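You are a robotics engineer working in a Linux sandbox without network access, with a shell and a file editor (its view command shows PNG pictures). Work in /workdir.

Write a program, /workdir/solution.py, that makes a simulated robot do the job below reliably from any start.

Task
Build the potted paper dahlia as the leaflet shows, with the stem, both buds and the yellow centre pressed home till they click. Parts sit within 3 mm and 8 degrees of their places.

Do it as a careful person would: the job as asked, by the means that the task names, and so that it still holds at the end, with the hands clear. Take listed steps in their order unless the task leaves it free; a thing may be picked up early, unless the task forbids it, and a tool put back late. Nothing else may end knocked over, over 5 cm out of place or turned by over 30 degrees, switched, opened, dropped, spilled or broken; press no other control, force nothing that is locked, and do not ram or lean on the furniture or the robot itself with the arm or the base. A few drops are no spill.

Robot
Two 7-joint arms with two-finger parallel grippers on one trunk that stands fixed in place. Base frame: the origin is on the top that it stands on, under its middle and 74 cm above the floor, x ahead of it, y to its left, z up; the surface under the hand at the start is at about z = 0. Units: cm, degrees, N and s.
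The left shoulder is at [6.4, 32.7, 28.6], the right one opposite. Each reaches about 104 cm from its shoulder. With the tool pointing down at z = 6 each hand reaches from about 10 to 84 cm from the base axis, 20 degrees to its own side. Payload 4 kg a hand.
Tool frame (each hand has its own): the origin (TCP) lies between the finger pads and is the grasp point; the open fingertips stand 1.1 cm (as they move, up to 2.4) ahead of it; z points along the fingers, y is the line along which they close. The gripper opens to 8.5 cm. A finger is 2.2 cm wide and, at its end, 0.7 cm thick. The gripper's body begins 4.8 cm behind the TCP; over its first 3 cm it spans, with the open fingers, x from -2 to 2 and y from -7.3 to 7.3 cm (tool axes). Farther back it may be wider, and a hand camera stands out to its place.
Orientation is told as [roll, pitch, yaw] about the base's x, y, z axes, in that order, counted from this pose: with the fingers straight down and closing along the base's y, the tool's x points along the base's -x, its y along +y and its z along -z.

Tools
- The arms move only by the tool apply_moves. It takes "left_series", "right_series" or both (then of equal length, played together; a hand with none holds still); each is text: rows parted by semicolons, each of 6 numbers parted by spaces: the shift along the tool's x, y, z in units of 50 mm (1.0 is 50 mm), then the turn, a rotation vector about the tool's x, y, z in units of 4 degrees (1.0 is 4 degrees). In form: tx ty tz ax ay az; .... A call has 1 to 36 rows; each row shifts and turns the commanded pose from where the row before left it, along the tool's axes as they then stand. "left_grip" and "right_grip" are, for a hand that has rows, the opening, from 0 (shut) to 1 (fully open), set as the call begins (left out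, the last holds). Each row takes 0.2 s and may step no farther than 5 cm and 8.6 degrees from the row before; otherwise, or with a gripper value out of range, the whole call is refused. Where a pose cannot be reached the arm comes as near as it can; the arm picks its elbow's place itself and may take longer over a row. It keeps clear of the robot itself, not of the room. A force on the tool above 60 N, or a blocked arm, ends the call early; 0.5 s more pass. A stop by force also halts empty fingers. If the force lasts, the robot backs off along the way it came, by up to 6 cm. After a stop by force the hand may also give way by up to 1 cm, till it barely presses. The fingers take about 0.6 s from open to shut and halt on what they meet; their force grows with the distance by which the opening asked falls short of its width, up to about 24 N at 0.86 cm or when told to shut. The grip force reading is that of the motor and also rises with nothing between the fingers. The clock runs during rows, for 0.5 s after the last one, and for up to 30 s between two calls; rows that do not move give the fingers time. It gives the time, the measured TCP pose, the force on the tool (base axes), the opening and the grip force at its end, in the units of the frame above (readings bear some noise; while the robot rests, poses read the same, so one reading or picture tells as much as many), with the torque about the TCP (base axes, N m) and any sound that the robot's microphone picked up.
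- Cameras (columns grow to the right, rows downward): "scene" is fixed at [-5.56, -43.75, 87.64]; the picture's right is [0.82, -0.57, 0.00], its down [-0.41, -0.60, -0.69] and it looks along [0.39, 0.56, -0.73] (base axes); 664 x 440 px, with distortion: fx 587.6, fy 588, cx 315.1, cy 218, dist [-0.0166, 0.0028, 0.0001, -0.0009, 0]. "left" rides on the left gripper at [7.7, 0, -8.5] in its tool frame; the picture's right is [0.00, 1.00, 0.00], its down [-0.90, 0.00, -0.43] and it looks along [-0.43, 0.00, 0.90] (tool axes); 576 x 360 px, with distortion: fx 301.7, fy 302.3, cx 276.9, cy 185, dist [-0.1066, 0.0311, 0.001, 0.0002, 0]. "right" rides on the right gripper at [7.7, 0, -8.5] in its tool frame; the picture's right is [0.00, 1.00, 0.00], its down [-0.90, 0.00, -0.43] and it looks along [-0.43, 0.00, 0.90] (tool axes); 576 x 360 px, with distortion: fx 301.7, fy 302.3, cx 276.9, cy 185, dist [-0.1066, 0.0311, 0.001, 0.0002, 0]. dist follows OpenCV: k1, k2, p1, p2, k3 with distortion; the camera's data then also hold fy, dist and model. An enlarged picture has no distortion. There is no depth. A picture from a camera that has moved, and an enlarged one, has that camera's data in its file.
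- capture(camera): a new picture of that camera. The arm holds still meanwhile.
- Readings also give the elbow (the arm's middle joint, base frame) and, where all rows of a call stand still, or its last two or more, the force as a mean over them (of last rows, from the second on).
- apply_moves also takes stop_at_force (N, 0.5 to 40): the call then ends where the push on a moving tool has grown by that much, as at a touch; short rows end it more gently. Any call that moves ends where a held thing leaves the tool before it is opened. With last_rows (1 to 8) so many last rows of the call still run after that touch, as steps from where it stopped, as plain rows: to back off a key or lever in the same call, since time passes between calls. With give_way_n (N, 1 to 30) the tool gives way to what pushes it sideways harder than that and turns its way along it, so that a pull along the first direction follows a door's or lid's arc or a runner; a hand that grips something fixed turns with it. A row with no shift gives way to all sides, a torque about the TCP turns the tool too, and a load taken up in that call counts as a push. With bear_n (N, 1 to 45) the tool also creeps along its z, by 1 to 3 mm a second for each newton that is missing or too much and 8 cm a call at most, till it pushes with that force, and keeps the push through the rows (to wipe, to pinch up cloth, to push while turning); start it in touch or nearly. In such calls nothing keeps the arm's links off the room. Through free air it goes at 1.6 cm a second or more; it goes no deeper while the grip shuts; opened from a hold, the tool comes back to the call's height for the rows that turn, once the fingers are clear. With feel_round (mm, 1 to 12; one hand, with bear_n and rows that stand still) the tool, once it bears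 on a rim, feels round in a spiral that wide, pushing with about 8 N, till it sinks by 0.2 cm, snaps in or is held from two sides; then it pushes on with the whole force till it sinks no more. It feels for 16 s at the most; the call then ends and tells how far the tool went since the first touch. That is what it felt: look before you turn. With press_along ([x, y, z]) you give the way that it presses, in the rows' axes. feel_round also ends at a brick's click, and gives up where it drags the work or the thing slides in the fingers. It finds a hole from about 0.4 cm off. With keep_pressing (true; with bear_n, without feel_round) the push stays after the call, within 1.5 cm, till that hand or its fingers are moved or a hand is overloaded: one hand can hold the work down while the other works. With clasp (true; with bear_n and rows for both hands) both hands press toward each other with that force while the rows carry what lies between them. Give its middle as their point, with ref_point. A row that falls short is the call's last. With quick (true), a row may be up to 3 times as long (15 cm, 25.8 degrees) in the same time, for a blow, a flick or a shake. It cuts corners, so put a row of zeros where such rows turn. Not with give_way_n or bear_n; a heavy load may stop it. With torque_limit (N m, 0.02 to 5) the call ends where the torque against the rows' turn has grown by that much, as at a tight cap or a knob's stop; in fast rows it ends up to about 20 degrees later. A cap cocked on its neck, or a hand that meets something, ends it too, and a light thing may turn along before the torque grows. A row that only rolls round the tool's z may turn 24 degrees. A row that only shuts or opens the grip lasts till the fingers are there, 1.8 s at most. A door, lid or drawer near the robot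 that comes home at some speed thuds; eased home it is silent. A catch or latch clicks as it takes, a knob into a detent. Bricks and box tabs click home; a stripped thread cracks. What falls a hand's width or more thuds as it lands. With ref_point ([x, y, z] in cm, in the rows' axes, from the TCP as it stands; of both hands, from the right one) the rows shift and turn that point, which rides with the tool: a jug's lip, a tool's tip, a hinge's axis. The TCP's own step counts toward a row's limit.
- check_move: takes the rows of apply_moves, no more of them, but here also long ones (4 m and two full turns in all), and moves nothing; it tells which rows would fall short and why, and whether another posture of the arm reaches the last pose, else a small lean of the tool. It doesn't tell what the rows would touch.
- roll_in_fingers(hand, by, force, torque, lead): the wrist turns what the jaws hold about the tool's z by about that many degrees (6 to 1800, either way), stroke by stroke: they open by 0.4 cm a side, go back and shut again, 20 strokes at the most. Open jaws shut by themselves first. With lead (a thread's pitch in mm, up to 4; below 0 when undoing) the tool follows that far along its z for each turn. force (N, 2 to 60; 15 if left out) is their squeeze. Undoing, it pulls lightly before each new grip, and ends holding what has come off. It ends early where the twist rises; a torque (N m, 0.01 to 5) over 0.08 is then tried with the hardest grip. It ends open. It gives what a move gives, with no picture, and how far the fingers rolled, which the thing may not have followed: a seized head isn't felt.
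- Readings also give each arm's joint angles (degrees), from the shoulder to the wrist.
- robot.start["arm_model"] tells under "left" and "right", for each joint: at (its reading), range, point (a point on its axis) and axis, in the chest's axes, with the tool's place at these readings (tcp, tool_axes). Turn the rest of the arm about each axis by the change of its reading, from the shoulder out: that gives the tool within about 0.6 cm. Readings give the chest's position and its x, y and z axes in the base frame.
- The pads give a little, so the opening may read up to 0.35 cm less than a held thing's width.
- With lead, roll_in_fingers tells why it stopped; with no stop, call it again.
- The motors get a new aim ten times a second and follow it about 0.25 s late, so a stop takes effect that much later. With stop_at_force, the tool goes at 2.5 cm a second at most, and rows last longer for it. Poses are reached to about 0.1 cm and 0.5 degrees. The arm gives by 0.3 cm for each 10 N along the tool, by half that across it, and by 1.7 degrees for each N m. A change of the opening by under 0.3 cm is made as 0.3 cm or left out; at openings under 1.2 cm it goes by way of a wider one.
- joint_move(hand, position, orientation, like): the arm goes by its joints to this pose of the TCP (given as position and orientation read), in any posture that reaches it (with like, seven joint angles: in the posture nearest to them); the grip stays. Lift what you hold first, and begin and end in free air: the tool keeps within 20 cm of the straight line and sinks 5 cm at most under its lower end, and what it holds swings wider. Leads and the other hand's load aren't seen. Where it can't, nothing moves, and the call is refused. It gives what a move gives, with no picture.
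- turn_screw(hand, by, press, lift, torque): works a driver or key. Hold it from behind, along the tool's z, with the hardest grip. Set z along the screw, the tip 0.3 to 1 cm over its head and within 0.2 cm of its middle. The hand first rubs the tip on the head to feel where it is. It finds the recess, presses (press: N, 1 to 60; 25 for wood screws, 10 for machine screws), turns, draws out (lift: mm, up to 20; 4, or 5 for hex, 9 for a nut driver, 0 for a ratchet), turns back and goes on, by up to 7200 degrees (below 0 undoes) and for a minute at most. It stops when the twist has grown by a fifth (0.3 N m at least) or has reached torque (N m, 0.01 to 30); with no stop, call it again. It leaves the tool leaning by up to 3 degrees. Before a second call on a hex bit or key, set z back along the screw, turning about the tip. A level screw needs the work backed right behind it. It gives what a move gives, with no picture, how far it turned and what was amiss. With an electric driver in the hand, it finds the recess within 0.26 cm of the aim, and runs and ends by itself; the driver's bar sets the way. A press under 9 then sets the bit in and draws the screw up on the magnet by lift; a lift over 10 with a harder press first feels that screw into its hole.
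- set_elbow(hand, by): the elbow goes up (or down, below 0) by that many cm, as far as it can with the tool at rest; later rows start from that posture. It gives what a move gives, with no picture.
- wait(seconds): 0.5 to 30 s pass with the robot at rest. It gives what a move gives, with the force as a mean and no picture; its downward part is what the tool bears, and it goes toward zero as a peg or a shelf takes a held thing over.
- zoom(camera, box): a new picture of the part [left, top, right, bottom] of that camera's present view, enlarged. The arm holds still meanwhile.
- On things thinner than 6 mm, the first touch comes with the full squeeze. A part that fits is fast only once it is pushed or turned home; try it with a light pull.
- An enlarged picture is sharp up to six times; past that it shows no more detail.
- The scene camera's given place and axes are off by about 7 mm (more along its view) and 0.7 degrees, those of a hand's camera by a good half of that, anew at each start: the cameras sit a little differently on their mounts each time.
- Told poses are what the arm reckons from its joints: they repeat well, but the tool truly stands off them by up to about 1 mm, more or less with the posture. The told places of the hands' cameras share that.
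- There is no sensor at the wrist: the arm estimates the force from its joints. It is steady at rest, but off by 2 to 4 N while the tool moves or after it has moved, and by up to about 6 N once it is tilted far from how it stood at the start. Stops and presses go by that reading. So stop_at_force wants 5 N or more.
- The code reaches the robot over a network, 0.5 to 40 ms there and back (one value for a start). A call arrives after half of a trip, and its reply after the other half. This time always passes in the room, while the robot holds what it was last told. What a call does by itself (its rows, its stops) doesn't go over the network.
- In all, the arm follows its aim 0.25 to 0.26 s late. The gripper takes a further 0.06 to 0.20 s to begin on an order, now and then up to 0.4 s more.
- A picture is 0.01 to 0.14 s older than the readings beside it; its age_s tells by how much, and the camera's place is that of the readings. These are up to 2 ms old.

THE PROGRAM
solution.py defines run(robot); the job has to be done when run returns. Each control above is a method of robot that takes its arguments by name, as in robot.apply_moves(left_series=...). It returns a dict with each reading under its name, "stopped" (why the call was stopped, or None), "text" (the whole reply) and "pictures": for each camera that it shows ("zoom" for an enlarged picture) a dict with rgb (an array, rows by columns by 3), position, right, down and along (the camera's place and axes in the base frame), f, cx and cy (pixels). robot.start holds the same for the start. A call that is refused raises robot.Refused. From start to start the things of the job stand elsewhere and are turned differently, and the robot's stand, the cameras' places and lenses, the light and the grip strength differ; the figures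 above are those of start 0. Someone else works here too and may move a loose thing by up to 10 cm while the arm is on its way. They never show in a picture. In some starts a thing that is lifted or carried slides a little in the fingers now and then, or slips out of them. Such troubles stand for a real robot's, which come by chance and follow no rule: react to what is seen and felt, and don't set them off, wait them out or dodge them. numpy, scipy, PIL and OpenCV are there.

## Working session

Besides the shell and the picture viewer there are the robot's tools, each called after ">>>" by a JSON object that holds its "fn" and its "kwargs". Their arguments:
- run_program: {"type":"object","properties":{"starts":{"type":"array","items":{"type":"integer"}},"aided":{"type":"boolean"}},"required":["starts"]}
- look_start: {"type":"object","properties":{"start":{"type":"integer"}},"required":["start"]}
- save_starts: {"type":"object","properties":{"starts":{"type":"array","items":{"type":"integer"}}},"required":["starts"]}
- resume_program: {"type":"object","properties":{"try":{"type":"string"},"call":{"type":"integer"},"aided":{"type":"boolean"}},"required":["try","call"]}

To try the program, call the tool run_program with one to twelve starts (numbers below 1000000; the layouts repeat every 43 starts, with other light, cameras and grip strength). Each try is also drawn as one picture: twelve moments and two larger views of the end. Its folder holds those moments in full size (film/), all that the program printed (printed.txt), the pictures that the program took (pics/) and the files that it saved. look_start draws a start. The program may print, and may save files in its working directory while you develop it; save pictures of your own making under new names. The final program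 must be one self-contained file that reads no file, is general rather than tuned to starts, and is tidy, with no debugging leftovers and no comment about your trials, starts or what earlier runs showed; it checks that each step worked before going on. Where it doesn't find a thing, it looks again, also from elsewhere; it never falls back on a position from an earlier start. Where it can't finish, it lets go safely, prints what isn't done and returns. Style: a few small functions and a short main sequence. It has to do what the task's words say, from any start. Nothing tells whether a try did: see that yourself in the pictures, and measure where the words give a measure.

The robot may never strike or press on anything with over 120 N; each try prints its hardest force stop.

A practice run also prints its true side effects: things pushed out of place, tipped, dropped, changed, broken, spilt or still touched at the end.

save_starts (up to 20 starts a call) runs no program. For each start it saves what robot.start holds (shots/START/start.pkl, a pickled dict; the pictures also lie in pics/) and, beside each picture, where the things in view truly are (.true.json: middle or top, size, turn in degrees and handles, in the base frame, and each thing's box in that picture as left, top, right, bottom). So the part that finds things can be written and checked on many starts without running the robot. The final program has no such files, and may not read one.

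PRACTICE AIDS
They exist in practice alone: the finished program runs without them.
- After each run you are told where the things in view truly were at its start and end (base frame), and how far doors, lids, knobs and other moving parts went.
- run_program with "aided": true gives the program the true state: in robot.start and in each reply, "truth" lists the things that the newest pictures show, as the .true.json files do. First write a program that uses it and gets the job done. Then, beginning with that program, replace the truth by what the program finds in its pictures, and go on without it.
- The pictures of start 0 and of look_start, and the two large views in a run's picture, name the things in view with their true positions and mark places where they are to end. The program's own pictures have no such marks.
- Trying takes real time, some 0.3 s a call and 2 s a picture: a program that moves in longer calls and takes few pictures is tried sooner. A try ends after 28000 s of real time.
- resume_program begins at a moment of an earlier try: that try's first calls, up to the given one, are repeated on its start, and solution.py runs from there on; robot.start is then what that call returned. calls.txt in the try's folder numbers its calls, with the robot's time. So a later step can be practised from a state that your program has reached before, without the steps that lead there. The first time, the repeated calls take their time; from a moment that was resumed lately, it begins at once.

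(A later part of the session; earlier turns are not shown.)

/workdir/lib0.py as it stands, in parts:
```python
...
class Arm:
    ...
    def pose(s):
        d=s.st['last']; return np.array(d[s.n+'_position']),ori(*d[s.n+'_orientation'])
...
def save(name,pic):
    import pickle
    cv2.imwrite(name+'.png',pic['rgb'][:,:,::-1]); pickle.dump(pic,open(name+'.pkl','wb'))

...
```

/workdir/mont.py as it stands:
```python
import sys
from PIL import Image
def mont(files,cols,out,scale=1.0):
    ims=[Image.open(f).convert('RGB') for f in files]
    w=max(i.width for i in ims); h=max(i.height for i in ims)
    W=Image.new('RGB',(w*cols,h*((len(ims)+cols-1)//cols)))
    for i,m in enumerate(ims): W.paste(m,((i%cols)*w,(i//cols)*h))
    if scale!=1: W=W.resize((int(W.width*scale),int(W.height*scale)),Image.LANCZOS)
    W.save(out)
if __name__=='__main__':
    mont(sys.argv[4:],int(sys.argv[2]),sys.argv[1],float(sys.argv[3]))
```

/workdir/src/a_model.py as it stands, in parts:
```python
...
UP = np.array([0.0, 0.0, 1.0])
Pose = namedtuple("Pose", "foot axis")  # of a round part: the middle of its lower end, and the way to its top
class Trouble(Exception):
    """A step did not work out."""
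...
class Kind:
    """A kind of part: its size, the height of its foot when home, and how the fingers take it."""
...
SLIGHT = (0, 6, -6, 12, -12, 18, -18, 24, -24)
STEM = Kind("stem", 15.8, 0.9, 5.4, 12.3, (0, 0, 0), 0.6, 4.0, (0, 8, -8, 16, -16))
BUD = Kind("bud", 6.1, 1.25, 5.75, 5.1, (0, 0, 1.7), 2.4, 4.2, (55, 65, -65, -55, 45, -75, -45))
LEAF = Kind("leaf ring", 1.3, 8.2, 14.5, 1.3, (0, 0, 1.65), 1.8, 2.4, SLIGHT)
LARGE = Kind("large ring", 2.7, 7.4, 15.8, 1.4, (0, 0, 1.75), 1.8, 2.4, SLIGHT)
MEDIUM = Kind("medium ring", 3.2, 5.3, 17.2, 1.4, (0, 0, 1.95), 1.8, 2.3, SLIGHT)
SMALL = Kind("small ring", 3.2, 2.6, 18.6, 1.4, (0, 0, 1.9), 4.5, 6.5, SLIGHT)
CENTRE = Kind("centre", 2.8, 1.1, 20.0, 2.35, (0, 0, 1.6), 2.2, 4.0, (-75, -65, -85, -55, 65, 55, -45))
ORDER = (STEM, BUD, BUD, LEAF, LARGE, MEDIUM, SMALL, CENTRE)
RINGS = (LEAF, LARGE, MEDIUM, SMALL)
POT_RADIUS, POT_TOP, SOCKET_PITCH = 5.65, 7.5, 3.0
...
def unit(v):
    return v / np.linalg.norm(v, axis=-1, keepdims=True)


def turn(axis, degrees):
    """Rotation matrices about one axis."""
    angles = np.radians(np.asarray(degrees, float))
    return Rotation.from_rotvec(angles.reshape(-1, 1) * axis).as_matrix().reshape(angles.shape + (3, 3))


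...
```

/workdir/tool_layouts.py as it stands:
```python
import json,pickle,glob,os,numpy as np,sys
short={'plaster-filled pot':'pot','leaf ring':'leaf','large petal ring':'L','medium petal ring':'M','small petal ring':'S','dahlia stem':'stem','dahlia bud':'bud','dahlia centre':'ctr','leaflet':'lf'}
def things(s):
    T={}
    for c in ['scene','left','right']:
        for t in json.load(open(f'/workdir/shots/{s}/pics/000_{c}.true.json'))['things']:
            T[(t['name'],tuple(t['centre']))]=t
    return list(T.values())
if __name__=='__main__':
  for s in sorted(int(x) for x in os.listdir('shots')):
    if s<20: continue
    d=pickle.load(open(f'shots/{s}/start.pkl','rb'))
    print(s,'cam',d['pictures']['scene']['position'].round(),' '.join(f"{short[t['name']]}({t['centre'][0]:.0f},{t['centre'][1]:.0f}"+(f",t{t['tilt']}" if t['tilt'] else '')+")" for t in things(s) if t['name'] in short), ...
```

View /workdir/pics/m1.png

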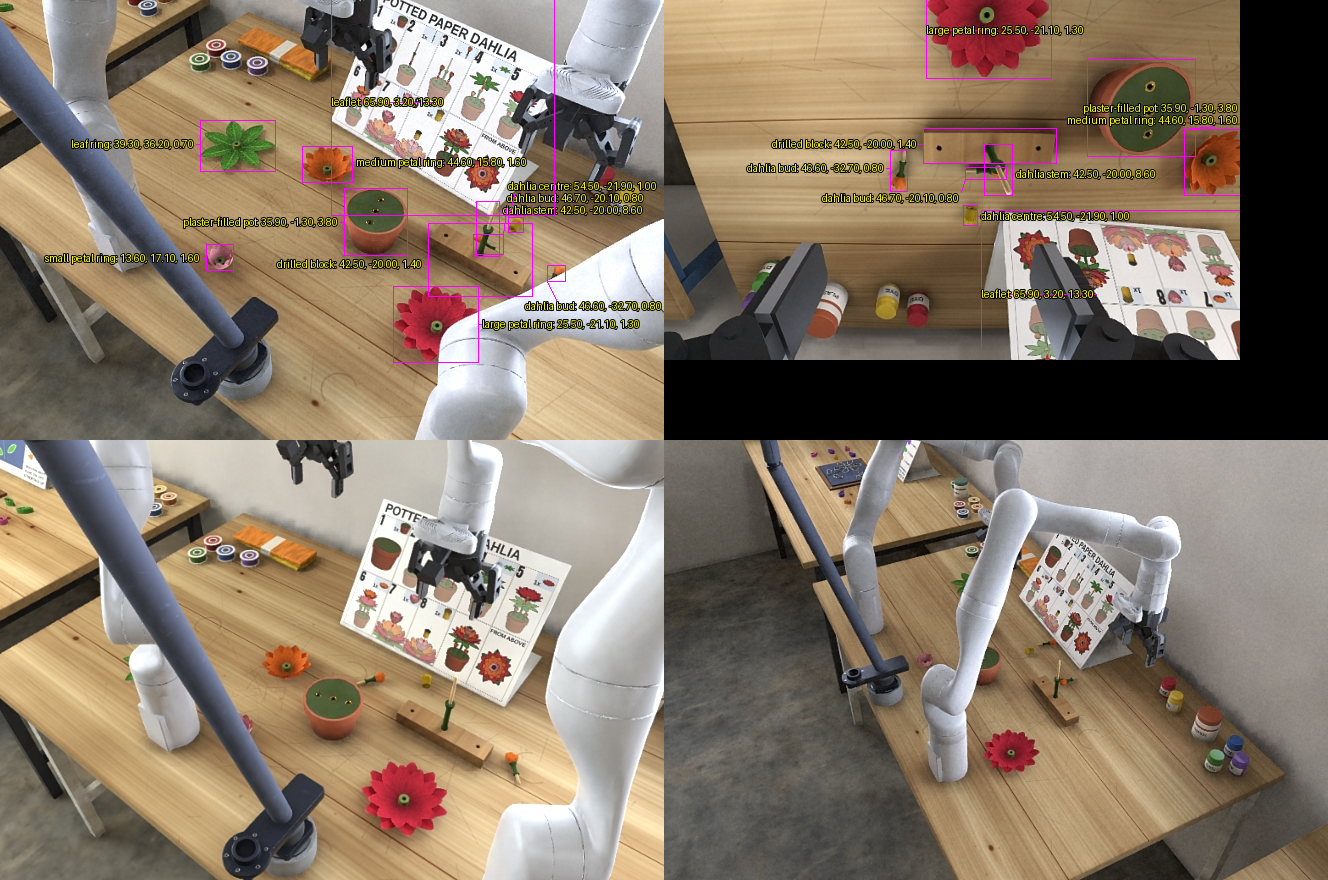

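```bash
cd /workdir/src; python3 - <<'EOF'
s=open('a_model.py').read()
s=s.replace('BUD = Kind("bud", 6.1, 1.25, 5.75, 5.1, (0, 0, 1.7), 2.4, 4.2,','BUD = Kind("bud", 6.1, 1.25, 5.75, 5.1, (0, 0, 1.7), 2.4, 3.6,')
s=s.replace('2.35, (0, 0, 1.6), 2.2, 4.0,','2.35, (0, 0, 1.6), 2.2, 3.4,')
s=s.replace('4.5, 6.5, SLIGHT)','4.5, 6.2, SLIGHT + (32, -32, 40, -40))')
open('a_model.py','w').write(s)
EOF
cat > b_plan.py <<'EOF'
# ---------------------------------------------------------------- choosing a hand and a posture

X, Y = np.eye(3)[:2]
UPPER_ARM, FOREARM, WRIST = 42.08, 31.44, 30.95
JOINT_LOW = np.array([-175, -126, -175, 8, -175, 5, -175])
JOINT_HIGH = np.array([175, 126, 175, 145, 175, 117, 175])
SWIVELS = np.arange(-45.0, 46, 15)
CRUISE = 39.0  # height of the tool on long ways
PARK = np.array([22.0, 58.0, 40.0])
# Balls (x, y, z, radius) that cover the gripper's body, its camera and the wrist, in the tool's axes.
HAND_BALLS = np.array([[0, 0, -6.6, 2.2], [0, 4.6, -6, 2.2], [0, -4.6, -6, 2.2], [0, 0, -11, 4.2],
                       [7.2, 0, -10, 2.8], [5.3, 3, -14.5, 2.8], [5.3, -3, -14.5, 2.8], [-3.5, 0, -10, 2.7],
                       [0, 0, -16, 4.6], [0, 0, -21, 4.6], [0, 0, -26, 4.8], [0, 0, -31, 5.2]])
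# Obstacles are posts, that is upright cylinders (x, y, radius, bottom, top). These are the mast and the pedestals.
ROBOT_POSTS = [(0, 0, 4.5, 0, 12), (-7, 0, 5, 0, 70), (6, 33, 4.8, 0, 35), (6, -33, 4.8, 0, 35)]
TABLE_POST = (0, 0, 500, -50, 0)
Visit = namedtuple("Visit", "cost side path axes joints")  # the path runs from cruising height down to the pose


def shoulder(side):
    return np.array([6.0, 33.0 * side, 28.58])


def arm_postures(side, position, axes, swivel):
    """Joint angles for poses of the tool and a swivel of the elbow, and the elbow's place."""
    w = position - WRIST * axes[..., 2] - shoulder(side)
    bend = np.arccos(np.clip(((w ** 2).sum(-1) - UPPER_ARM ** 2 - FOREARM ** 2) / (2 * UPPER_ARM * FOREARM), -1, 1))
    roll = np.radians(swivel) * side + 0 * bend
    out, on = FOREARM * np.sin(bend), UPPER_ARM + FOREARM * np.cos(bend)
    reach = np.sqrt(np.maximum(w[..., 0] ** 2 + w[..., 1] ** 2 - (out * np.sin(roll)) ** 2, 0))
    pitch = np.degrees(np.arctan2(reach, w[..., 2]) - np.arctan2(out * np.cos(roll), on))
    yaw = np.degrees(np.arctan2(w[..., 1], w[..., 0]) - np.arctan2(out * np.sin(roll), reach))
    roll, bend = np.degrees(roll), np.where(reach > 10, np.degrees(bend), 0)
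    upper = turn(UP, yaw) @ turn(Y, pitch)
    m = np.swapaxes(upper @ turn(UP, roll) @ turn(Y, bend), -1, -2) @ axes @ np.diag([-1.0, -1.0, 1.0])
    wrist = np.degrees([side * np.arctan2(m[..., 1, 2], m[..., 0, 2]), np.arccos(np.clip(m[..., 2, 2], -1, 1)),
                        side * np.arctan2(m[..., 2, 1], -m[..., 2, 0])])
    return np.stack([-side * yaw, pitch, side * roll, bend, *wrist], -1), shoulder(side) + UPPER_ARM * upper[..., 2]


def fingertip(gap):
    """How far the fingertips stand ahead of the tool's origin."""
    return np.sqrt(5.715 ** 2 - (gap / 2 - 0.5) ** 2) - 3.33


def finger_balls(gap):
    """Balls that cover both fingers at this opening."""
    one = np.array([[0.7, 0.35, -0.4, 0.4], [-0.7, 0.35, -0.4, 0.4], [0, 0.6, -2.0, 0.9], [0, 1.2, -3.7, 1.3],
                    [0, 2.0, -5.5, 1.8]]) + [0, gap / 2, fingertip(gap), 0]
    return np.r_[one, one * [1, -1, 1, 1]]


def load_balls(kind, held):
    """Balls that cover a held part."""
    if kind in RINGS:
        rim = turn(held.axis, np.arange(0, 360, 30)) @ unit(np.cross(held.axis, X))
        return np.c_[held.foot + held.axis + rim * (kind.radius - 1), np.full(12, 0.7)]
    return np.c_[held.foot + np.linspace(0.5, kind.length - 1, 4)[:, None] * held.axis, np.full(4, 0.7)]


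def clearance(centres, radii, posts):
    """The free room round each ball."""
    x, y, radius, bottom, top = np.array(posts, np.float32).T
    centres = centres.astype(np.float32)[..., None]
    across = np.hypot(centres[..., 0, :] - x, centres[..., 1, :] - y) - radius
    along = np.maximum(bottom - centres[..., 2, :], centres[..., 2, :] - top)
    outside = np.hypot(np.maximum(across, 0), np.maximum(along, 0))
    return (outside + np.minimum(np.maximum(across, along), 0)).min(-1) - radii


def ways_down(side, position, axes, way, height):
    """Paths from cruising height down to poses of the tool: along `way`, but kept within easy reach higher up."""
    low = position[:, 2:]
    rises = np.linspace(np.maximum(height - low, 11), 10 + 0 * low, 4)
    upper = position + way / way[..., 2:] * rises
    wrist = upper - WRIST * axes[..., 2] - shoulder(side)
    reach, rise = np.linalg.norm(wrist[..., :2], axis=-1, keepdims=True), np.minimum(wrist[..., 2:], 55)
    easy = np.clip(reach, np.linspace(27, 0, 4)[:, None, None], np.sqrt(69.0 ** 2 - rise ** 2) - np.maximum(rise - 38, 0))
    upper[:3] += (wrist * [1, 1, 0] * (easy / reach - 1))[:3]
    return np.stack([*upper, position + 4 * way, position], 1)


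def best_visit(side, paths, axes, gap, posts, load=None):
    """The path that keeps the joints farthest from their limits and the hand farthest from the obstacles."""
    joints, elbow = arm_postures(side, paths[:, None], axes[:, None, None], SWIVELS[:, None])
    margin = np.minimum(joints - JOINT_LOW, JOINT_HIGH - joints).min((-1, -2))
    twist = np.abs(np.diff(joints, axis=-2)).max((-1, -2))

    def placed(balls):
        return paths[:, :, None] + np.einsum("nij,kj->nki", axes, balls[:, :3])[:, None], balls[:, 3]

    other_arm = [(6, -33 * side, 6.5, 28, 75), (PARK[0], -PARK[1] * side, 11, 35, 80)]
    posts = [TABLE_POST] + ROBOT_POSTS + other_arm + posts
    centres, radii = placed(HAND_BALLS)
    own_arm = shoulder(side) + (elbow - shoulder(side))[..., None, :] * np.linspace(0.15, 0.75, 4)[:, None]
    room = np.linalg.norm(centres[:, None, :, 3:, None] - own_arm[..., None, :, :], axis=-1) - radii[3:, None] - 5
    room = np.minimum(room.min((-1, -2, -3)), clearance(centres, radii, posts).min((-1, -2))[:, None])
    tight = clearance(*placed(finger_balls(gap)), posts).min((-1, -2))
    if load is not None:
        tight = np.minimum(tight, clearance(*placed(load), posts)[:, :-1].min((-1, -2)) / 2)
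    cost = (np.maximum(22 - margin, 0) ** 2 / 60 + np.abs(SWIVELS) / 30 + np.maximum(twist - 30, 0) / 5
            + np.maximum(3 - room, 0) ** 2 + 20 * np.maximum(0.3 - tight, 0)[:, None])
    cost[(margin < 3) | (room < 0.3) | (tight < -0.1)[:, None]] = np.inf
    i, j = np.unravel_index(cost.argmin(), cost.shape)
    return Visit(cost[i, j], side, paths[i], axes[i], joints[i, j, 0])


def held_pose(kind, lean):
    """How a part lies in the tool's axes when it is taken at this lean."""
    axis = -turn(Y, lean) @ UP
    return Pose(np.array(kind.at) - kind.hold * axis, axis)


def plan_visit(side, kind, held, pose, posts, on_table):
    """The best way, of all round the part's axis, for one hand to have a part, held so, at a pose."""
    upright = abs(pose.axis[2]) > 0.7
    flat = unit(np.cross(X if upright else UP, pose.axis))
    across = unit(Y - held.axis * held.axis[1])
    first = np.c_[pose.axis, flat, np.cross(pose.axis, flat)] @ [held.axis, across, np.cross(held.axis, across)]
    spins = np.arange(0, 360, 15) if upright else [-10, 0, 10, 170, 180, 190]
    axes = turn(pose.axis, spins) @ first
    way = unit(-axes[..., 2] + 0.2 * UP) if on_table and not (kind is STEM and upright) else UP
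    paths = ways_down(side, pose.foot - axes @ held.foot, axes, way, CRUISE + 6 * (kind is STEM))
    return best_visit(side, paths, axes, kind.opening, posts, load_balls(kind, held))


def plan_grasps(kind, pose, posts):
    """Every way to take a part from the table, as (cost, how it is then held, visit)."""
    leans = BUD.leans if kind is STEM and pose.axis[2] < 0.7 else kind.leans
    for side in (1, -1):
        for rank, lean in enumerate(leans):
            held = held_pose(kind, lean)
            visit = plan_visit(side, kind, held, pose, posts, on_table=True)
            if np.isfinite(visit.cost):
                yield visit.cost + (abs(lean) / 4 if leans[0] == 0 else rank / 2), held, visit


def plan_transfer(kind, pose, goals, posts_there, posts_at_goal, on_table=False):
    """The best (cost, how it is held, visit) for taking a part so that the same hand can bring it to a goal."""
    best = (np.inf, None, None)
    for cost, held, visit in sorted(plan_grasps(kind, pose, posts_there), key=lambda grasp: grasp[0]):
        if cost < best[0]:
            cost += min(plan_visit(visit.side, kind, held, goal, posts_at_goal, on_table).cost for goal in goals)
            best = min(best, (cost, held, visit), key=lambda plan: plan[0])
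    return best


def part_posts(kind, pose):
    if abs(pose.axis[2]) > 0.7:
        return [(*pose.foot[:2], kind.radius, pose.foot[2], pose.foot[2] + kind.length)]
    spots = pose.foot + np.arange(0.8, kind.length, 1.4)[:, None] * pose.axis
    return [(x, y, kind.radius, 0, z + kind.radius) for x, y, z in spots]


def block_posts(centre, along):
    return [(*(centre + s * along)[:2], 2.3, 0, 2.8) for s in np.linspace(-7.3, 7.3, 9)]


def leaflet_posts(middle, back):
    """The leaflet stands on an edge with this middle and leans back."""
    return [(*(middle + s * np.cross(UP, back) + depth * back)[:2], 1.8, 0, min(2 * depth - 1, 26.5))
            for depth in (1.8, 4, 6.5, 9, 11.5, 14) for s in np.linspace(-19.8, 19.8, 15)]


EOF
cd /workdir; cat > t_plan.py <<'EOF'
import sys,time
exec(open('src/a_model.py').read()+open('src/b_plan.py').read())
from tool_layouts import things
NAMES={'dahlia stem':STEM,'dahlia bud':BUD,'leaf ring':LEAF,'large petal ring':LARGE,'medium petal ring':MEDIUM,'small petal ring':SMALL,'dahlia centre':CENTRE}
def tpose(t,k):
    az,ti=np.radians([t['yaw']+180,t['tilt']]); a=np.array([np.cos(az)*np.sin(ti),np.sin(az)*np.sin(ti),np.cos(ti)])
    return Pose(np.array(t['centre'])-a*k.length/2,a)
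def layout(s):
    T=things(s); pot=[t for t in T if 'pot' in t['name']][0]; c=np.array(pot['centre'])*[1,1,0]; u=turn(UP,pot['yaw'])@X
    parts=[(NAMES[t['name']],tpose(t,NAMES[t['name']])) for t in T if t['name'] in NAMES]
    parts.sort(key=lambda p:ORDER.index(p[0]))
    fixed=[];blk=[]
    for t in T:
        if t['name']=='leaflet': b=turn(UP,t['yaw']+90)@X; fixed+=leaflet_posts(np.array(t['centre'])-9.65*b,b)
        if t['name']=='drilled block': blk=block_posts(np.array(t['centre']),turn(UP,t['yaw'])@X)
    built=[(*c[:2],POT_RADIUS,0,POT_TOP)]; out=[]; sg=[1,-1]; flower=[]
    for i,(k,p) in enumerate(parts):
        oth=[q for kk,pp in parts[i+1:] for q in part_posts(kk,pp)]
        posts=fixed+built+oth+blk
        best=None
        for sock in (sg if k is BUD else [0]):
            r=plan_transfer(k,p,[Pose(c+u*3*sock+UP*k.seat,UP)],posts+flower,posts+(flower if k is BUD else []))
            if best is None or r[0]<best[0]: best=(*r,sock)
        if not np.isfinite(best[0]):
            g=[x[0] for x in plan_grasps(k,p,fixed+built[:1]+oth+blk)]
            out.append(f'{k.name}:NONE@{p.foot[:2].round()}early={min(g+[99]):.0f}')
        else:
            lean=np.degrees(np.arctan2(-best[1].axis[0],-best[1].axis[2]))
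            out.append(f"{k.name[:3]}:{'RL'[best[2].side>0]}{lean:.0f}/{best[0]:.0f}")
        if k is BUD: sg.remove(best[3]); built+=[(*(c+u*3*best[3])[:2],1.25,7.5,11.9)]
        if k is STEM: flower+= [(*c[:2],0.6,7.5,21.3)]
        if k in RINGS: flower+=[(*c[:2],k.radius,k.seat,k.seat+k.length)]
    print(s,c[:2],' '.join(out),flush=True)
if __name__=='__main__':
    t0=time.time()
    for s in range(43): layout(s)
    print(time.time()-t0)
EOF
python3 t_plan.py
```

```text
0 [41.1 15.5] ste:L-0/1 bud:R-75/3 bud:L65/0 lea:L18/7 lar:L-0/0 med:L-0/0 sma:R-0/1 cen:R-85/3
1 [28.8 -5.4] ste:R-0/1 bud:L-75/9 bud:L55/0 lea:L-0/0 lar:L6/2 med:R-0/0 sma:R-0/0 cen:L-85/3
2 [16.7 15. ] ste:R-0/1 bud:R65/2 bud:L65/5 lea:R12/3 lar:L6/2 med:R-0/0 sma:R-0/0
3 [ 28.8 -17.3] ste:R-0/1 bud:L-75/4 bud:L55/4 lea:R-0/0 lar:R6/3 med:R-0/0 sma:L18/10 cen:R-75/1
4 [35.4 11.1] ste:L-0/1 bud:R55/2 bud:L-75/5 lea:R-0/0 lar:L-0/0 med:R-0/0 sma:R-0/0 centre:NONE@[47. -2.]early=1
5 [ 24.9 -17.5] ste:L-0/1 bud:NONE@[ 11. -15.]early=99 bud:R-75/7 lea:R6/2 lar:L-0/0 med:R24/11 sma:L12/3 cen:L-75/13
6 [34.8 -4. ] ste:L-0/2 bud:L55/0 bud:R-75/3 lea:R-0/0 lar:L-0/0 med:L-0/0 sma:L-0/0 centre:NONE@[42.  5.]early=14
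7 [35.  -1.4] ste:R-0/1 bud:R65/2 bud:L-75/10 lea:R18/5 lar:L-0/0 med:R-0/0 sma:R-0/0 cen:L-75/2
8 [38.3  8.5] ste:L-0/2 bud:R65/3 bud:R-75/3 lea:L-0/0 lar:L-0/0 med:R-0/0 sma:R-0/1 cen:R-75/0
9 [14.8 20.1] ste:R-0/1 bud:R-75/4 bud:R55/7 lea:L12/6 lar:L12/5 med:R-0/0 sma:R-0/0 cen:R-75/0
10 [13.8 18.7] ste:R-0/1 bud:R-75/3 bud:R65/6 lea:R-12/3 lar:L6/5 med:R-0/0 sma:L-0/3 cen:R-75/1
11 [23.8  5.6] ste:L-0/1 bud:R55/0 bud:L-75/6 lea:R-0/1 lar:L-0/0 med:L-0/0 sma:R6/6 centre:NONE@[14.  2.]early=13
12 [25.5 24. ] ste:R-0/2 bud:R65/1 bud:L65/4 lea:L6/3 lar:L-0/2 med:L-0/1 sma:R-0/1
13 [33.9  5. ] ste:L-0/1 bud:R65/0 bud:R-75/9 lea:R6/2 lar:L-0/0 med:R-0/1 sma:R-0/0 cen:R-65/9
14 [17.6 11.1] ste:R-0/1 bud:L55/1 bud:R65/3 lea:L6/3 lar:L-0/1 med:R-0/0 sma:L-0/0 centre:NONE@[30.  7.]early=1
15 [27.5 -9.6] ste:R-0/1 bud:R55/5 bud:R-75/5 lea:R-0/0 lar:R12/4 med:R-0/0 sma:R12/4 cen:R-75/2
16 [34.3 -1.4] ste:R-0/1 bud:L55/1 bud:R55/0 lea:R6/2 lar:L-0/0 med:L-0/0 sma:R-0/0 cen:R-75/1
17 [43.1 -1.6] ste:R-0/1 bud:L55/0 bud:L-75/16 lea:R-6/3 lar:L-0/0 med:L-0/0 sma:R-0/0 cen:R-85/2
18 [32.7  8.1] ste:L-0/1 bud:R65/0 bud:L-75/5 lea:L-0/0 lar:L-0/0 med:R-0/0 sma:R-0/0 cen:R-85/5
19 [32.6  9.3] ste:R-0/1 bud:L-75/4 bud:L55/1 lea:R-0/0 lar:L-0/0 med:L-0/0 sma:R18/7 cen:R-85/2
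20 [35.4  3.6] ste:R-0/1 bud:NONE@[ 52. -24.]early=99 bud:L55/0 lea:R-0/0 lar:L-0/0 med:R-0/0 sma:R-0/0 cen:L-85/2
21 [29.8 14.4] ste:L-0/1 bud:R55/0 bud:L-75/17 lea:L24/10 lar:L-0/0 med:R6/2 sma:R6/3 cen:R-65/2
22 [27.5 -0.1] ste:R-0/1 bud:R65/2 bud:L65/2 lea:L6/2 lar:L-0/0 med:R-0/0 sma:R-0/0 centre:NONE@[15.  0.]early=99
23 [19.1 14.6] ste:R-0/2 bud:R55/1 bud:R55/4 lea:L6/3 lar:L-0/2 med:R-0/0 sma:R-0/0 centre:NONE@[12.  2.]early=2
24 [23.2  5.5] ste:L-0/1 bud:R65/1 bud:R55/1 lea:L-0/0 lar:L-0/0 med:R-0/0 sma:R-0/3 cen:R-75/0
25 [30.8  1. ] ste:R-0/1 bud:L-75/4 bud:R-75/4 lea:L-0/1 lar:L-0/0 med:L-0/0
26 [25.7  9.4] ste:L-0/1 bud:R65/1 bud:L65/2 lea:L18/7 lar:L-0/0 med:R-0/0 sma:R6/2 centre:NONE@[45. -1.]early=99
27 [14.1  1.1] ste:R-0/1 bud:R55/1 bud:L65/13 lea:R6/2 lar:L-0/0 med:L-0/0 sma:R-0/0 cen:L-75/1
28 [43.9 -9.6] ste:R-0/1 bud:L65/4 bud:R-75/10 lea:R6/2 lar:L-0/0 med:R-0/0 sma:R-0/0 cen:R-85/3
29 [36.7  1.6] ste:R-0/1 bud:R65/3 bud:L-65/4 lea:L6/2 lar:L-0/0 med:R-0/1 sma:R-0/0 centre:NONE@[46. -9.]early=2
30 [37.8  7.5] ste:L-0/2 bud:R65/7 bud:L-75/4 lea:L12/5 lar:L-0/0 med:L-0/0 sma:R-0/0 cen:R-75/6
31 [32.4  9.9] ste:L-0/1 bud:L65/15 bud:R-75/10 lea:L6/2 lar:L-0/0 med:R-0/1 sma:R-0/0 cen:R-75/6
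32 [46.2  8.7] ste:L-0/2 bud:R-75/5 bud:L-55/5 lea:L-0/0 lar:L-0/0 med:L6/2 sma:R6/2 cen:R-75/0
33 [13.7 18.6] ste:R-0/1 bud:R-75/5 bud:R-75/3 lea:R-18/4 lar:R6/2 med:R-0/0 sma:R-0/0 cen:R-75/1
34 [36.2  9.1] ste:L-0/1 bud:R65/1 bud:L65/3 lea:L12/4 lar:L-0/0 med:L-0/0 sma:R-0/0 cen:R-85/4
35 [25.2  7.8] ste:L-0/1 bud:R65/2 bud:L65/2 lea:L6/2 lar:L-0/0 med:L-0/0 sma:R-0/0 cen:L-75/2
36 [35.9 -1.3] ste:R-0/1 bud:NONE@[ 49. -22.]early=99 bud:R-75/3 lea:L-0/1 lar:L-0/0 med:L-0/0 sma:R-0/0 cen:R-85/10
37 [34.   8.2] ste:R-0/1 bud:R55/0 bud:NONE@[ 40. -18.]early=99 lea:L-0/1 lar:L-0/0 med:R-0/0 sma:R-0/0 cen:L-75/2
38 [40.7  3.2] ste:R-0/1 bud:L65/0 bud:R-75/3 lea:R6/2 lar:L-0/0 med:R6/2 sma:R-0/0 cen:R-85/14
39 [30.5 29.1] ste:L-0/2 bud:R65/0 bud:L-75/5 lea:L6/2 lar:L-0/1 med:L-0/1 sma:R-6/2 cen:L-85/3
40 [25.4 18.5] ste:R-0/2 bud:R-75/3 bud:R65/2 lea:L12/5 lar:L-0/1 med:L24/9 sma:R12/4 cen:R-75/2
41 [26.9  7.6] ste:L-0/1 bud:L-75/9 bud:R-75/4 lea:L12/4 lar:L-0/0 med:R-0/0 sma:R-0/0 cen:R-85/8
42 [15.7  4.8] ste:L-0/1 bud:L65/3 bud:NONE@[ 46. -26.]early=2 lea:L6/2 lar:L-0/0 med:R-0/0 sma:R-0/0 cen:L-75/1
55.38327622413635
```

```bash
cd /workdir; cat > t_plan2.py <<'EOF'
from t_plan import *
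from PIL import Image,ImageDraw
ims=[]
for s in (5,20,22,26,36,37,6,11):
    T=things(s); im=Image.new('RGB',(420,480),'white'); D=ImageDraw.Draw(im)
    px=lambda x,y:(210-(y+10)*5.5,440-x*5.5)
    P=list(ROBOT_POSTS)
    for t in T:
        if t['name']=='leaflet': b=turn(UP,t['yaw']+90)@X; P+=leaflet_posts(np.array(t['centre'])-9.65*b,b)
        if t['name']=='drilled block': P+=block_posts(np.array(t['centre']),turn(UP,t['yaw'])@X)
        if t['name'] in NAMES:
            k=NAMES[t['name']];p=tpose(t,k);P+=part_posts(k,p)
            if t['tilt']>45: u,v=px(*(p.foot+p.axis*k.hold)[:2]); D.ellipse([u-3,v-3,u+3,v+3],fill='red')
        if 'pot' in t['name']: P+=[(*t['centre'][:2],5.65,0,7.5)]
    for x,y,r,_,_ in P:
        u,v=px(x,y); D.ellipse([u-r*5.5,v-r*5.5,u+r*5.5,v+r*5.5],outline='black')
    D.text((5,5),str(s),fill='blue'); im.save(f'pics/l{s}.png'); ims.append(f'pics/l{s}.png')
import mont; mont.mont(ims,4,'pics/m1.png')
EOF
python3 t_plan2.py
```

```text
(no output)
```

View /workdir/pics/m1.png

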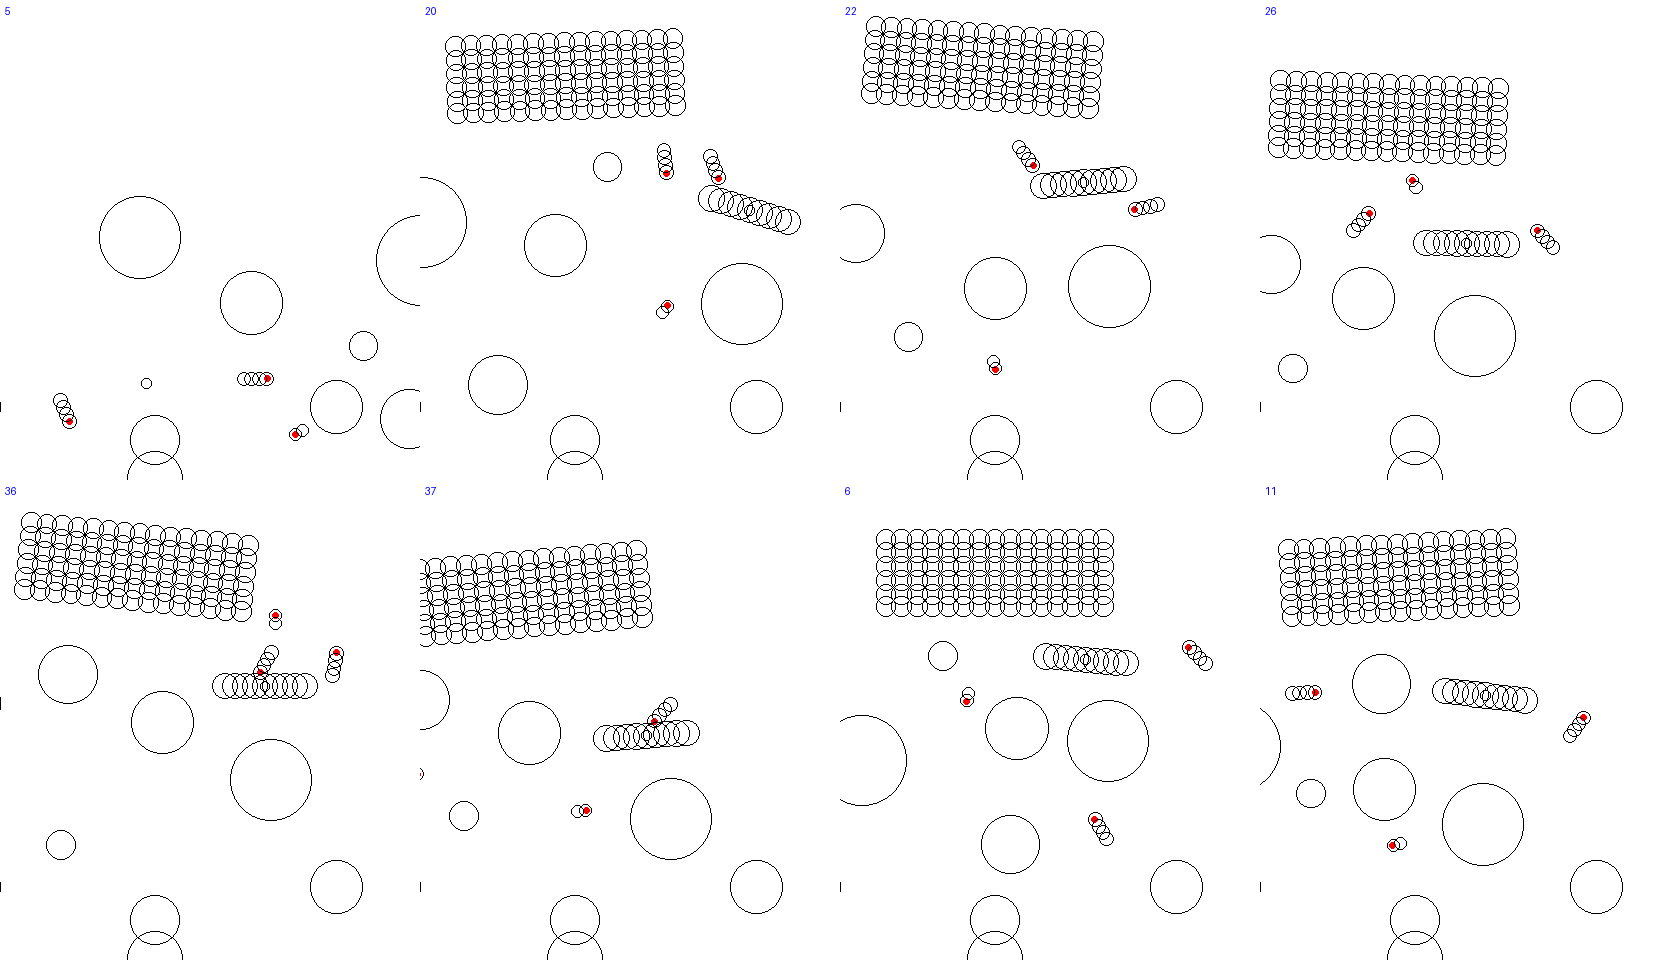

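```bash
cd /workdir; cat > t_plan2.py <<'EOF'
from t_plan import *
def why(s,name,idx=0,early=True):
    T=things(s); pot=[t for t in T if 'pot' in t['name']][0]
    t=[t for t in T if t['name']==name][idx]; k=NAMES[name]; pose=tpose(t,k); print(s,t)
    G={'pot':[(*pot['centre'][:2],5.65,0,7.5)],'robot':ROBOT_POSTS,'table':[TABLE_POST]}
    for q in T:
        if q['name']=='leaflet': b=turn(UP,q['yaw']+90)@X; G['lf']=leaflet_posts(np.array(q['centre'])-9.65*b,b)
    for side in(1,-1):
        for lean in k.leans:
            held=held_pose(k,lean)
            flat = unit(np.cross(UP, pose.axis)); across = unit(Y - held.axis * held.axis[1])
            first = np.c_[pose.axis, flat, np.cross(pose.axis, flat)] @ [held.axis, across, np.cross(held.axis, across)]
            axes=turn(pose.axis,[0,180])@first; axes=axes[[axes[:,2,2].argmin()]]
            paths=ways_down(side,pose.foot-axes@held.foot,axes,unit(-axes[...,2]+.2*UP),39)
            j,_=arm_postures(side,paths[:,None],axes[:,None,None],SWIVELS[:,None]); m=np.minimum(j-JOINT_LOW,JOINT_HIGH-j).min(-2)[0]; b=m.min(1).argmax()
            C=paths[0][:,None]+HAND_BALLS[:,:3]@axes[0].T; F=finger_balls(k.opening); CF=paths[0][:,None]+F[:,:3]@axes[0].T
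            print(side,lean,'margin',m[b].min().round(),'j',m[b].argmin()+1,{g:round(float(clearance(C,HAND_BALLS[:,3],p).min()),1) for g,p in G.items()},'fing',{g:round(float(clearance(CF,F[:,3],p).min()),2) for g,p in G.items()})
why(22,'dahlia centre'); why(26,'dahlia centre'); why(5,'dahlia bud')
EOF
python3 t_plan2.py
```

```text
22 {'name': 'dahlia centre', 'centre': [13.7, 0.1, 1.0], 'size': [2.2, 2.2, 2.8], 'yaw': 11.0, 'tilt': 84, 'foot_top_z': [-0.2, 2.3]}
1 -75 margin 18.0 j 4 {'pot': 6.6, 'robot': -2.9, 'table': 6.4, 'lf': 43.7} fing {'pot': 7.69, 'robot': 5.0, 'table': 0.34, 'lf': 44.89}
1 -65 margin 20.0 j 4 {'pot': 8.4, 'robot': -6.3, 'table': 6.1, 'lf': 45.7} fing {'pot': 7.68, 'robot': 0.68, 'table': 0.23, 'lf': 45.13}
1 -85 margin 18.0 j 4 {'pot': 4.8, 'robot': -1.0, 'table': 6.5, 'lf': 41.7} fing {'pot': 6.94, 'robot': 6.36, 'table': 0.43, 'lf': 44.08}
1 -55 margin 15.0 j 6 {'pot': 10.1, 'robot': -6.2, 'table': 5.0, 'lf': 47.2} fing {'pot': 7.69, 'robot': -6.2, 'table': 0.13, 'lf': 45.14}
1 65 margin 20.0 j 4 {'pot': 6.4, 'robot': -6.2, 'table': 6.1, 'lf': 42.6} fing {'pot': 7.68, 'robot': 0.68, 'table': 0.23, 'lf': 45.13}
1 55 margin 15.0 j 6 {'pot': 8.3, 'robot': -6.9, 'table': 5.5, 'lf': 44.9} fing {'pot': 7.69, 'robot': -6.2, 'table': 0.13, 'lf': 45.14}
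1 -45 margin 2.0 j 6 {'pot': 11.5, 'robot': -6.2, 'table': 2.8, 'lf': 48.2} fing {'pot': 7.72, 'robot': -5.27, 'table': 0.06, 'lf': 45.17}
-1 -75 margin 15.0 j 4 {'pot': 6.6, 'robot': -2.9, 'table': 6.4, 'lf': 43.7} fing {'pot': 7.69, 'robot': 5.0, 'table': 0.34, 'lf': 44.89}
-1 -65 margin 13.0 j 4 {'pot': 8.4, 'robot': -6.3, 'table': 6.1, 'lf': 45.7} fing {'pot': 7.68, 'robot': 0.68, 'table': 0.23, 'lf': 45.13}
-1 -85 margin 18.0 j 4 {'pot': 4.8, 'robot': -1.0, 'table': 6.5, 'lf': 41.7} fing {'pot': 6.94, 'robot': 6.36, 'table': 0.43, 'lf': 44.08}
-1 -55 margin 12.0 j 4 {'pot': 10.1, 'robot': -6.2, 'table': 5.0, 'lf': 47.2} fing {'pot': 7.69, 'robot': -6.2, 'table': 0.13, 'lf': 45.14}
-1 65 margin 13.0 j 4 {'pot': 6.4, 'robot': -6.2, 'table': 6.1, 'lf': 42.6} fing {'pot': 7.68, 'robot': 0.68, 'table': 0.23, 'lf': 45.13}
-1 55 margin 12.0 j 4 {'pot': 8.3, 'robot': -6.9, 'table': 5.5, 'lf': 44.9} fing {'pot': 7.69, 'robot': -6.2, 'table': 0.13, 'lf': 45.14}
-1 -45 margin 11.0 j 6 {'pot': 11.5, 'robot': -6.2, 'table': 2.8, 'lf': 48.2} fing {'pot': 7.72, 'robot': -5.27, 'table': 0.06, 'lf': 45.17}
26 {'name': 'dahlia centre', 'centre': [46.4, 0.1, 1.0], 'size': [2.2, 2.2, 2.8], 'yaw': -152.0, 'tilt': 84, 'foot_top_z': [-0.2, 2.3], 'box': [304, 167, 324, 190]}
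1 -75 margin 14.0 j 6 {'pot': 13.0, 'robot': 38.6, 'table': 6.4, 'lf': -2.6} fing {'pot': 13.67, 'robot': 40.05, 'table': 0.34, 'lf': 0.94}
1 -65 margin 7.0 j 6 {'pot': 14.0, 'robot': 40.2, 'table': 6.1, 'lf': -3.8} fing {'pot': 14.29, 'robot': 40.24, 'table': 0.23, 'lf': 0.49}
1 -85 margin 19.0 j 6 {'pot': 12.1, 'robot': 36.8, 'table': 6.5, 'lf': -0.6} fing {'pot': 13.06, 'robot': 39.23, 'table': 0.43, 'lf': 1.26}
1 -55 margin -1.0 j 6 {'pot': 15.0, 'robot': 40.1, 'table': 5.0, 'lf': -3.7} fing {'pot': 14.88, 'robot': 39.85, 'table': 0.13, 'lf': -0.05}
1 65 margin 7.0 j 6 {'pot': 14.0, 'robot': 37.3, 'table': 6.1, 'lf': -0.7} fing {'pot': 14.29, 'robot': 40.24, 'table': 0.23, 'lf': 0.49}
1 55 margin -1.0 j 6 {'pot': 15.0, 'robot': 39.4, 'table': 5.5, 'lf': -2.2} fing {'pot': 14.88, 'robot': 39.85, 'table': 0.13, 'lf': -0.05}
1 -45 margin -5.0 j 6 {'pot': 15.9, 'robot': 38.7, 'table': 2.8, 'lf': -5.4} fing {'pot': 15.22, 'robot': 37.82, 'table': 0.06, 'lf': -1.38}
-1 -75 margin 9.0 j 6 {'pot': 13.0, 'robot': 38.6, 'table': 6.4, 'lf': -2.6} fing {'pot': 13.67, 'robot': 40.05, 'table': 0.34, 'lf': 0.94}
-1 -65 margin -1.0 j 6 {'pot': 14.0, 'robot': 39.8, 'table': 6.1, 'lf': -3.8} fing {'pot': 14.29, 'robot': 38.13, 'table': 0.23, 'lf': 0.49}
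-1 -85 margin 19.0 j 6 {'pot': 12.1, 'robot': 36.8, 'table': 6.5, 'lf': -0.6} fing {'pot': 13.06, 'robot': 39.23, 'table': 0.43, 'lf': 1.26}
-1 -55 margin -11.0 j 6 {'pot': 15.0, 'robot': 39.5, 'table': 5.0, 'lf': -3.7} fing {'pot': 14.88, 'robot': 36.18, 'table': 0.13, 'lf': -0.05}
-1 65 margin -1.0 j 6 {'pot': 14.0, 'robot': 37.0, 'table': 6.1, 'lf': -0.7} fing {'pot': 14.29, 'robot': 38.13, 'table': 0.23, 'lf': 0.49}
-1 55 margin -11.0 j 6 {'pot': 15.0, 'robot': 37.5, 'table': 5.5, 'lf': -2.2} fing {'pot': 14.88, 'robot': 36.18, 'table': 0.13, 'lf': -0.05}
-1 -45 margin -18.0 j 6 {'pot': 15.9, 'robot': 37.7, 'table': 2.8, 'lf': -5.4} fing {'pot': 15.22, 'robot': 33.42, 'table': 0.06, 'lf': -1.38}
5 {'name': 'dahlia bud', 'centre': [11.1, -18.4, 0.8], 'size': [2.5, 2.5, 6.1], 'yaw': 90.0, 'tilt': 79, 'foot_top_z': [-1.0, 2.6]}
1 55 margin -6.0 j 6 {'pot': 3.2, 'robot': -4.9, 'table': 6.0} fing {'pot': 3.7, 'robot': 0.44, 'table': 0.38}
1 65 margin 4.0 j 6 {'pot': 2.7, 'robot': -3.1, 'table': 6.5} fing {'pot': 3.36, 'robot': 1.35, 'table': 0.49}
1 -65 margin 4.0 j 6 {'pot': 2.7, 'robot': -5.0, 'table': 6.5} fing {'pot': 3.36, 'robot': 1.35, 'table': 0.49}
1 -55 margin -6.0 j 6 {'pot': 3.2, 'robot': -5.5, 'table': 6.0} fing {'pot': 3.7, 'robot': 0.44, 'table': 0.38}
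1 45 margin -15.0 j 6 {'pot': 3.8, 'robot': -4.3, 'table': 5.4} fing {'pot': 4.05, 'robot': -2.03, 'table': 0.29}
1 -75 margin 14.0 j 6 {'pot': 2.2, 'robot': -1.8, 'table': 6.7} fing {'pot': 3.07, 'robot': 4.12, 'table': 0.61}
1 -45 margin -15.0 j 6 {'pot': 3.8, 'robot': -5.3, 'table': 4.1} fing {'pot': 4.05, 'robot': -2.03, 'table': 0.29}
-1 55 margin -30.0 j 6 {'pot': 3.2, 'robot': -4.9, 'table': 6.0} fing {'pot': 3.7, 'robot': -2.66, 'table': 0.38}
-1 65 margin -21.0 j 6 {'pot': 2.7, 'robot': -3.1, 'table': 6.5} fing {'pot': 3.36, 'robot': 2.81, 'table': 0.49}
-1 -65 margin -21.0 j 6 {'pot': 2.7, 'robot': -5.0, 'table': 6.5} fing {'pot': 3.36, 'robot': 2.81, 'table': 0.49}
-1 -55 margin -30.0 j 6 {'pot': 3.2, 'robot': -5.5, 'table': 6.0} fing {'pot': 3.7, 'robot': -2.66, 'table': 0.38}
-1 45 margin -18.0 j 6 {'pot': 3.8, 'robot': -5.0, 'table': 5.4} fing {'pot': 4.05, 'robot': -5.24, 'table': 0.29}
-1 -75 margin -24.0 j 4 {'pot': 2.2, 'robot': -1.8, 'table': 6.7} fing {'pot': 3.07, 'robot': 4.63, 'table': 0.61}
-1 -45 margin -18.0 j 6 {'pot': 3.8, 'robot': -5.3, 'table': 4.1} fing {'pot': 4.05, 'robot': -5.24, 'table': 0.29}
```

```bash
cd /workdir/src; cat > c_hand.py <<'EOF'
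# ---------------------------------------------------------------- moving a hand

TOOL_DOWN = np.diag([-1.0, 1.0, -1.0])
FULL_GAP = 8.5


class Hand:
    """One arm. It keeps the pose that it was last told, since rows count from there."""

    def __init__(self, robot, side):
        self.robot, self.side, self.name = robot, side, "left" if side > 0 else "right"
        self.reply, self.parked = robot.start, False
        self.aim = self.pose()

    def read(self, what):
        return np.array(self.reply[f"{self.name}_{what}"])

    def pose(self):
        told = Rotation.from_euler("xyz", self.read("orientation"), degrees=True)
        return self.read("position"), told.as_matrix() @ TOOL_DOWN

    def play(self, rows, gap=None, **how):
        if gap is not None:
            how[f"{self.name}_grip"] = gap / FULL_GAP
        how[f"{self.name}_series"] = "; ".join(" ".join(f"{v:.5f}" for v in row) for row in rows)
        self.reply, self.parked = self.robot.apply_moves(**how), False
        return not self.reply["stopped"]

    def move(self, path, axes=None, step=3.5, **how):
        """Goes straight through the places of a path while turning to `axes`. False if it was stopped or fell short."""
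        position, turned = self.aim
        axes = turned if axes is None else axes
        rows = []
        for place in np.atleast_2d(path):
            spin = Rotation.from_matrix(turned.T @ axes).as_rotvec(degrees=True)
            count = int(max(np.linalg.norm(place - position) / step, np.linalg.norm(spin) / 6)) + 1
            for i in range(count):
                now = turned @ Rotation.from_rotvec(spin * i / count, degrees=True).as_matrix()
                rows.append(np.r_[now.T @ (place - position) / 5, spin / 4] / count)
            position, turned = place, axes
        done = all(self.play(rows[i:i + 36], **how) for i in range(0, len(rows), 36))
        reached, reached_axes = self.pose()
        done = done and np.linalg.norm(reached - position) < 0.5 and min(np.diag(reached_axes.T @ axes)) > 0.999
        self.aim = (position, axes) if done else self.pose()
        return done

    def grip(self, gap):
        self.play([np.zeros(6)], gap)
        return self.read("finger_gap")

    def rise(self, height):
        position, axes = self.aim
        if position[2] < height - 1:
            self.move(ways_down(self.side, position[None], axes[None], UP, height)[0, 2::-1] if position[2] < height - 11
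                      else np.r_[position[:2], height])

    def travel(self, position, axes, joints):
        """Goes by the joints from one place at cruising height to another."""
        told = Rotation.from_matrix(axes @ TOOL_DOWN).as_euler("xyz", degrees=True)
        try:
            self.reply = self.robot.joint_move(hand=self.name, position=position.tolist(), orientation=told.tolist(),
                                               like=joints.tolist())
        except self.robot.Refused as refusal:
            raise Trouble(f"the {self.name} arm found no way: {refusal}")
        self.aim, self.parked = (position, axes), False
        if self.reply["stopped"]:
            self.aim = self.pose()
            raise Trouble(self.reply["stopped"])

    def visit(self, position, axes):
        """Travels to a pose in the posture that is farthest from the joints' limits."""
        joints = arm_postures(self.side, position, axes, SWIVELS)[0]
        margin = np.minimum(joints - JOINT_LOW, JOINT_HIGH - joints).min(-1)
        self.travel(position, axes, joints[(np.minimum(margin, 20) - np.abs(SWIVELS) / 10).argmax()])

    def park(self):
        if not self.parked:
            self.rise(CRUISE)
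            self.visit(PARK * [1, self.side, 1], turn(UP, 90 * self.side) @ TOOL_DOWN)
            self.parked = True


EOF
cd /workdir; cat > dbg.py <<'EOF'


import pickle as _pk
_n=[0]
def dump(tag,hand,pic,reply,**extra):
    _n[0]+=1
    d=dict(pic); d.update(tag=tag,hand=hand.name,pose=hand.pose(),gap=float(hand.read('finger_gap')),truth=reply.get('truth'),**extra)
    _pk.dump(d,open(f'd{_n[0]:03d}_{tag}.pkl','wb'))
EOF
cat > ex.py <<'EOF'
def run(robot):
    H=[Hand(robot,1),Hand(robot,-1)]
    for h in H: h.rise(CRUISE)
    far=sorted(H,key=lambda h:-h.side*h.aim[0][1])
    for h in far: h.park()
    for h in H:
        R=turn(UP,90*h.side)@TOOL_DOWN
        for y in (8,40):
            h.visit(np.array([34.,y*h.side,42]),R)
            d=robot.capture(camera=h.name); dump('survey',h,d['pictures'][h.name],d)
            print(h.name,d['time_s'],h.read('joint angles'))
        d=robot.zoom(camera=h.name,box=[80,130,480,360]); dump('fing',h,d['pictures']['zoom'],d)
        h.park()
EOF
cat src/a_model.py src/b_plan.py src/c_hand.py dbg.py ex.py > solution.py
```

```text
(no output)
```

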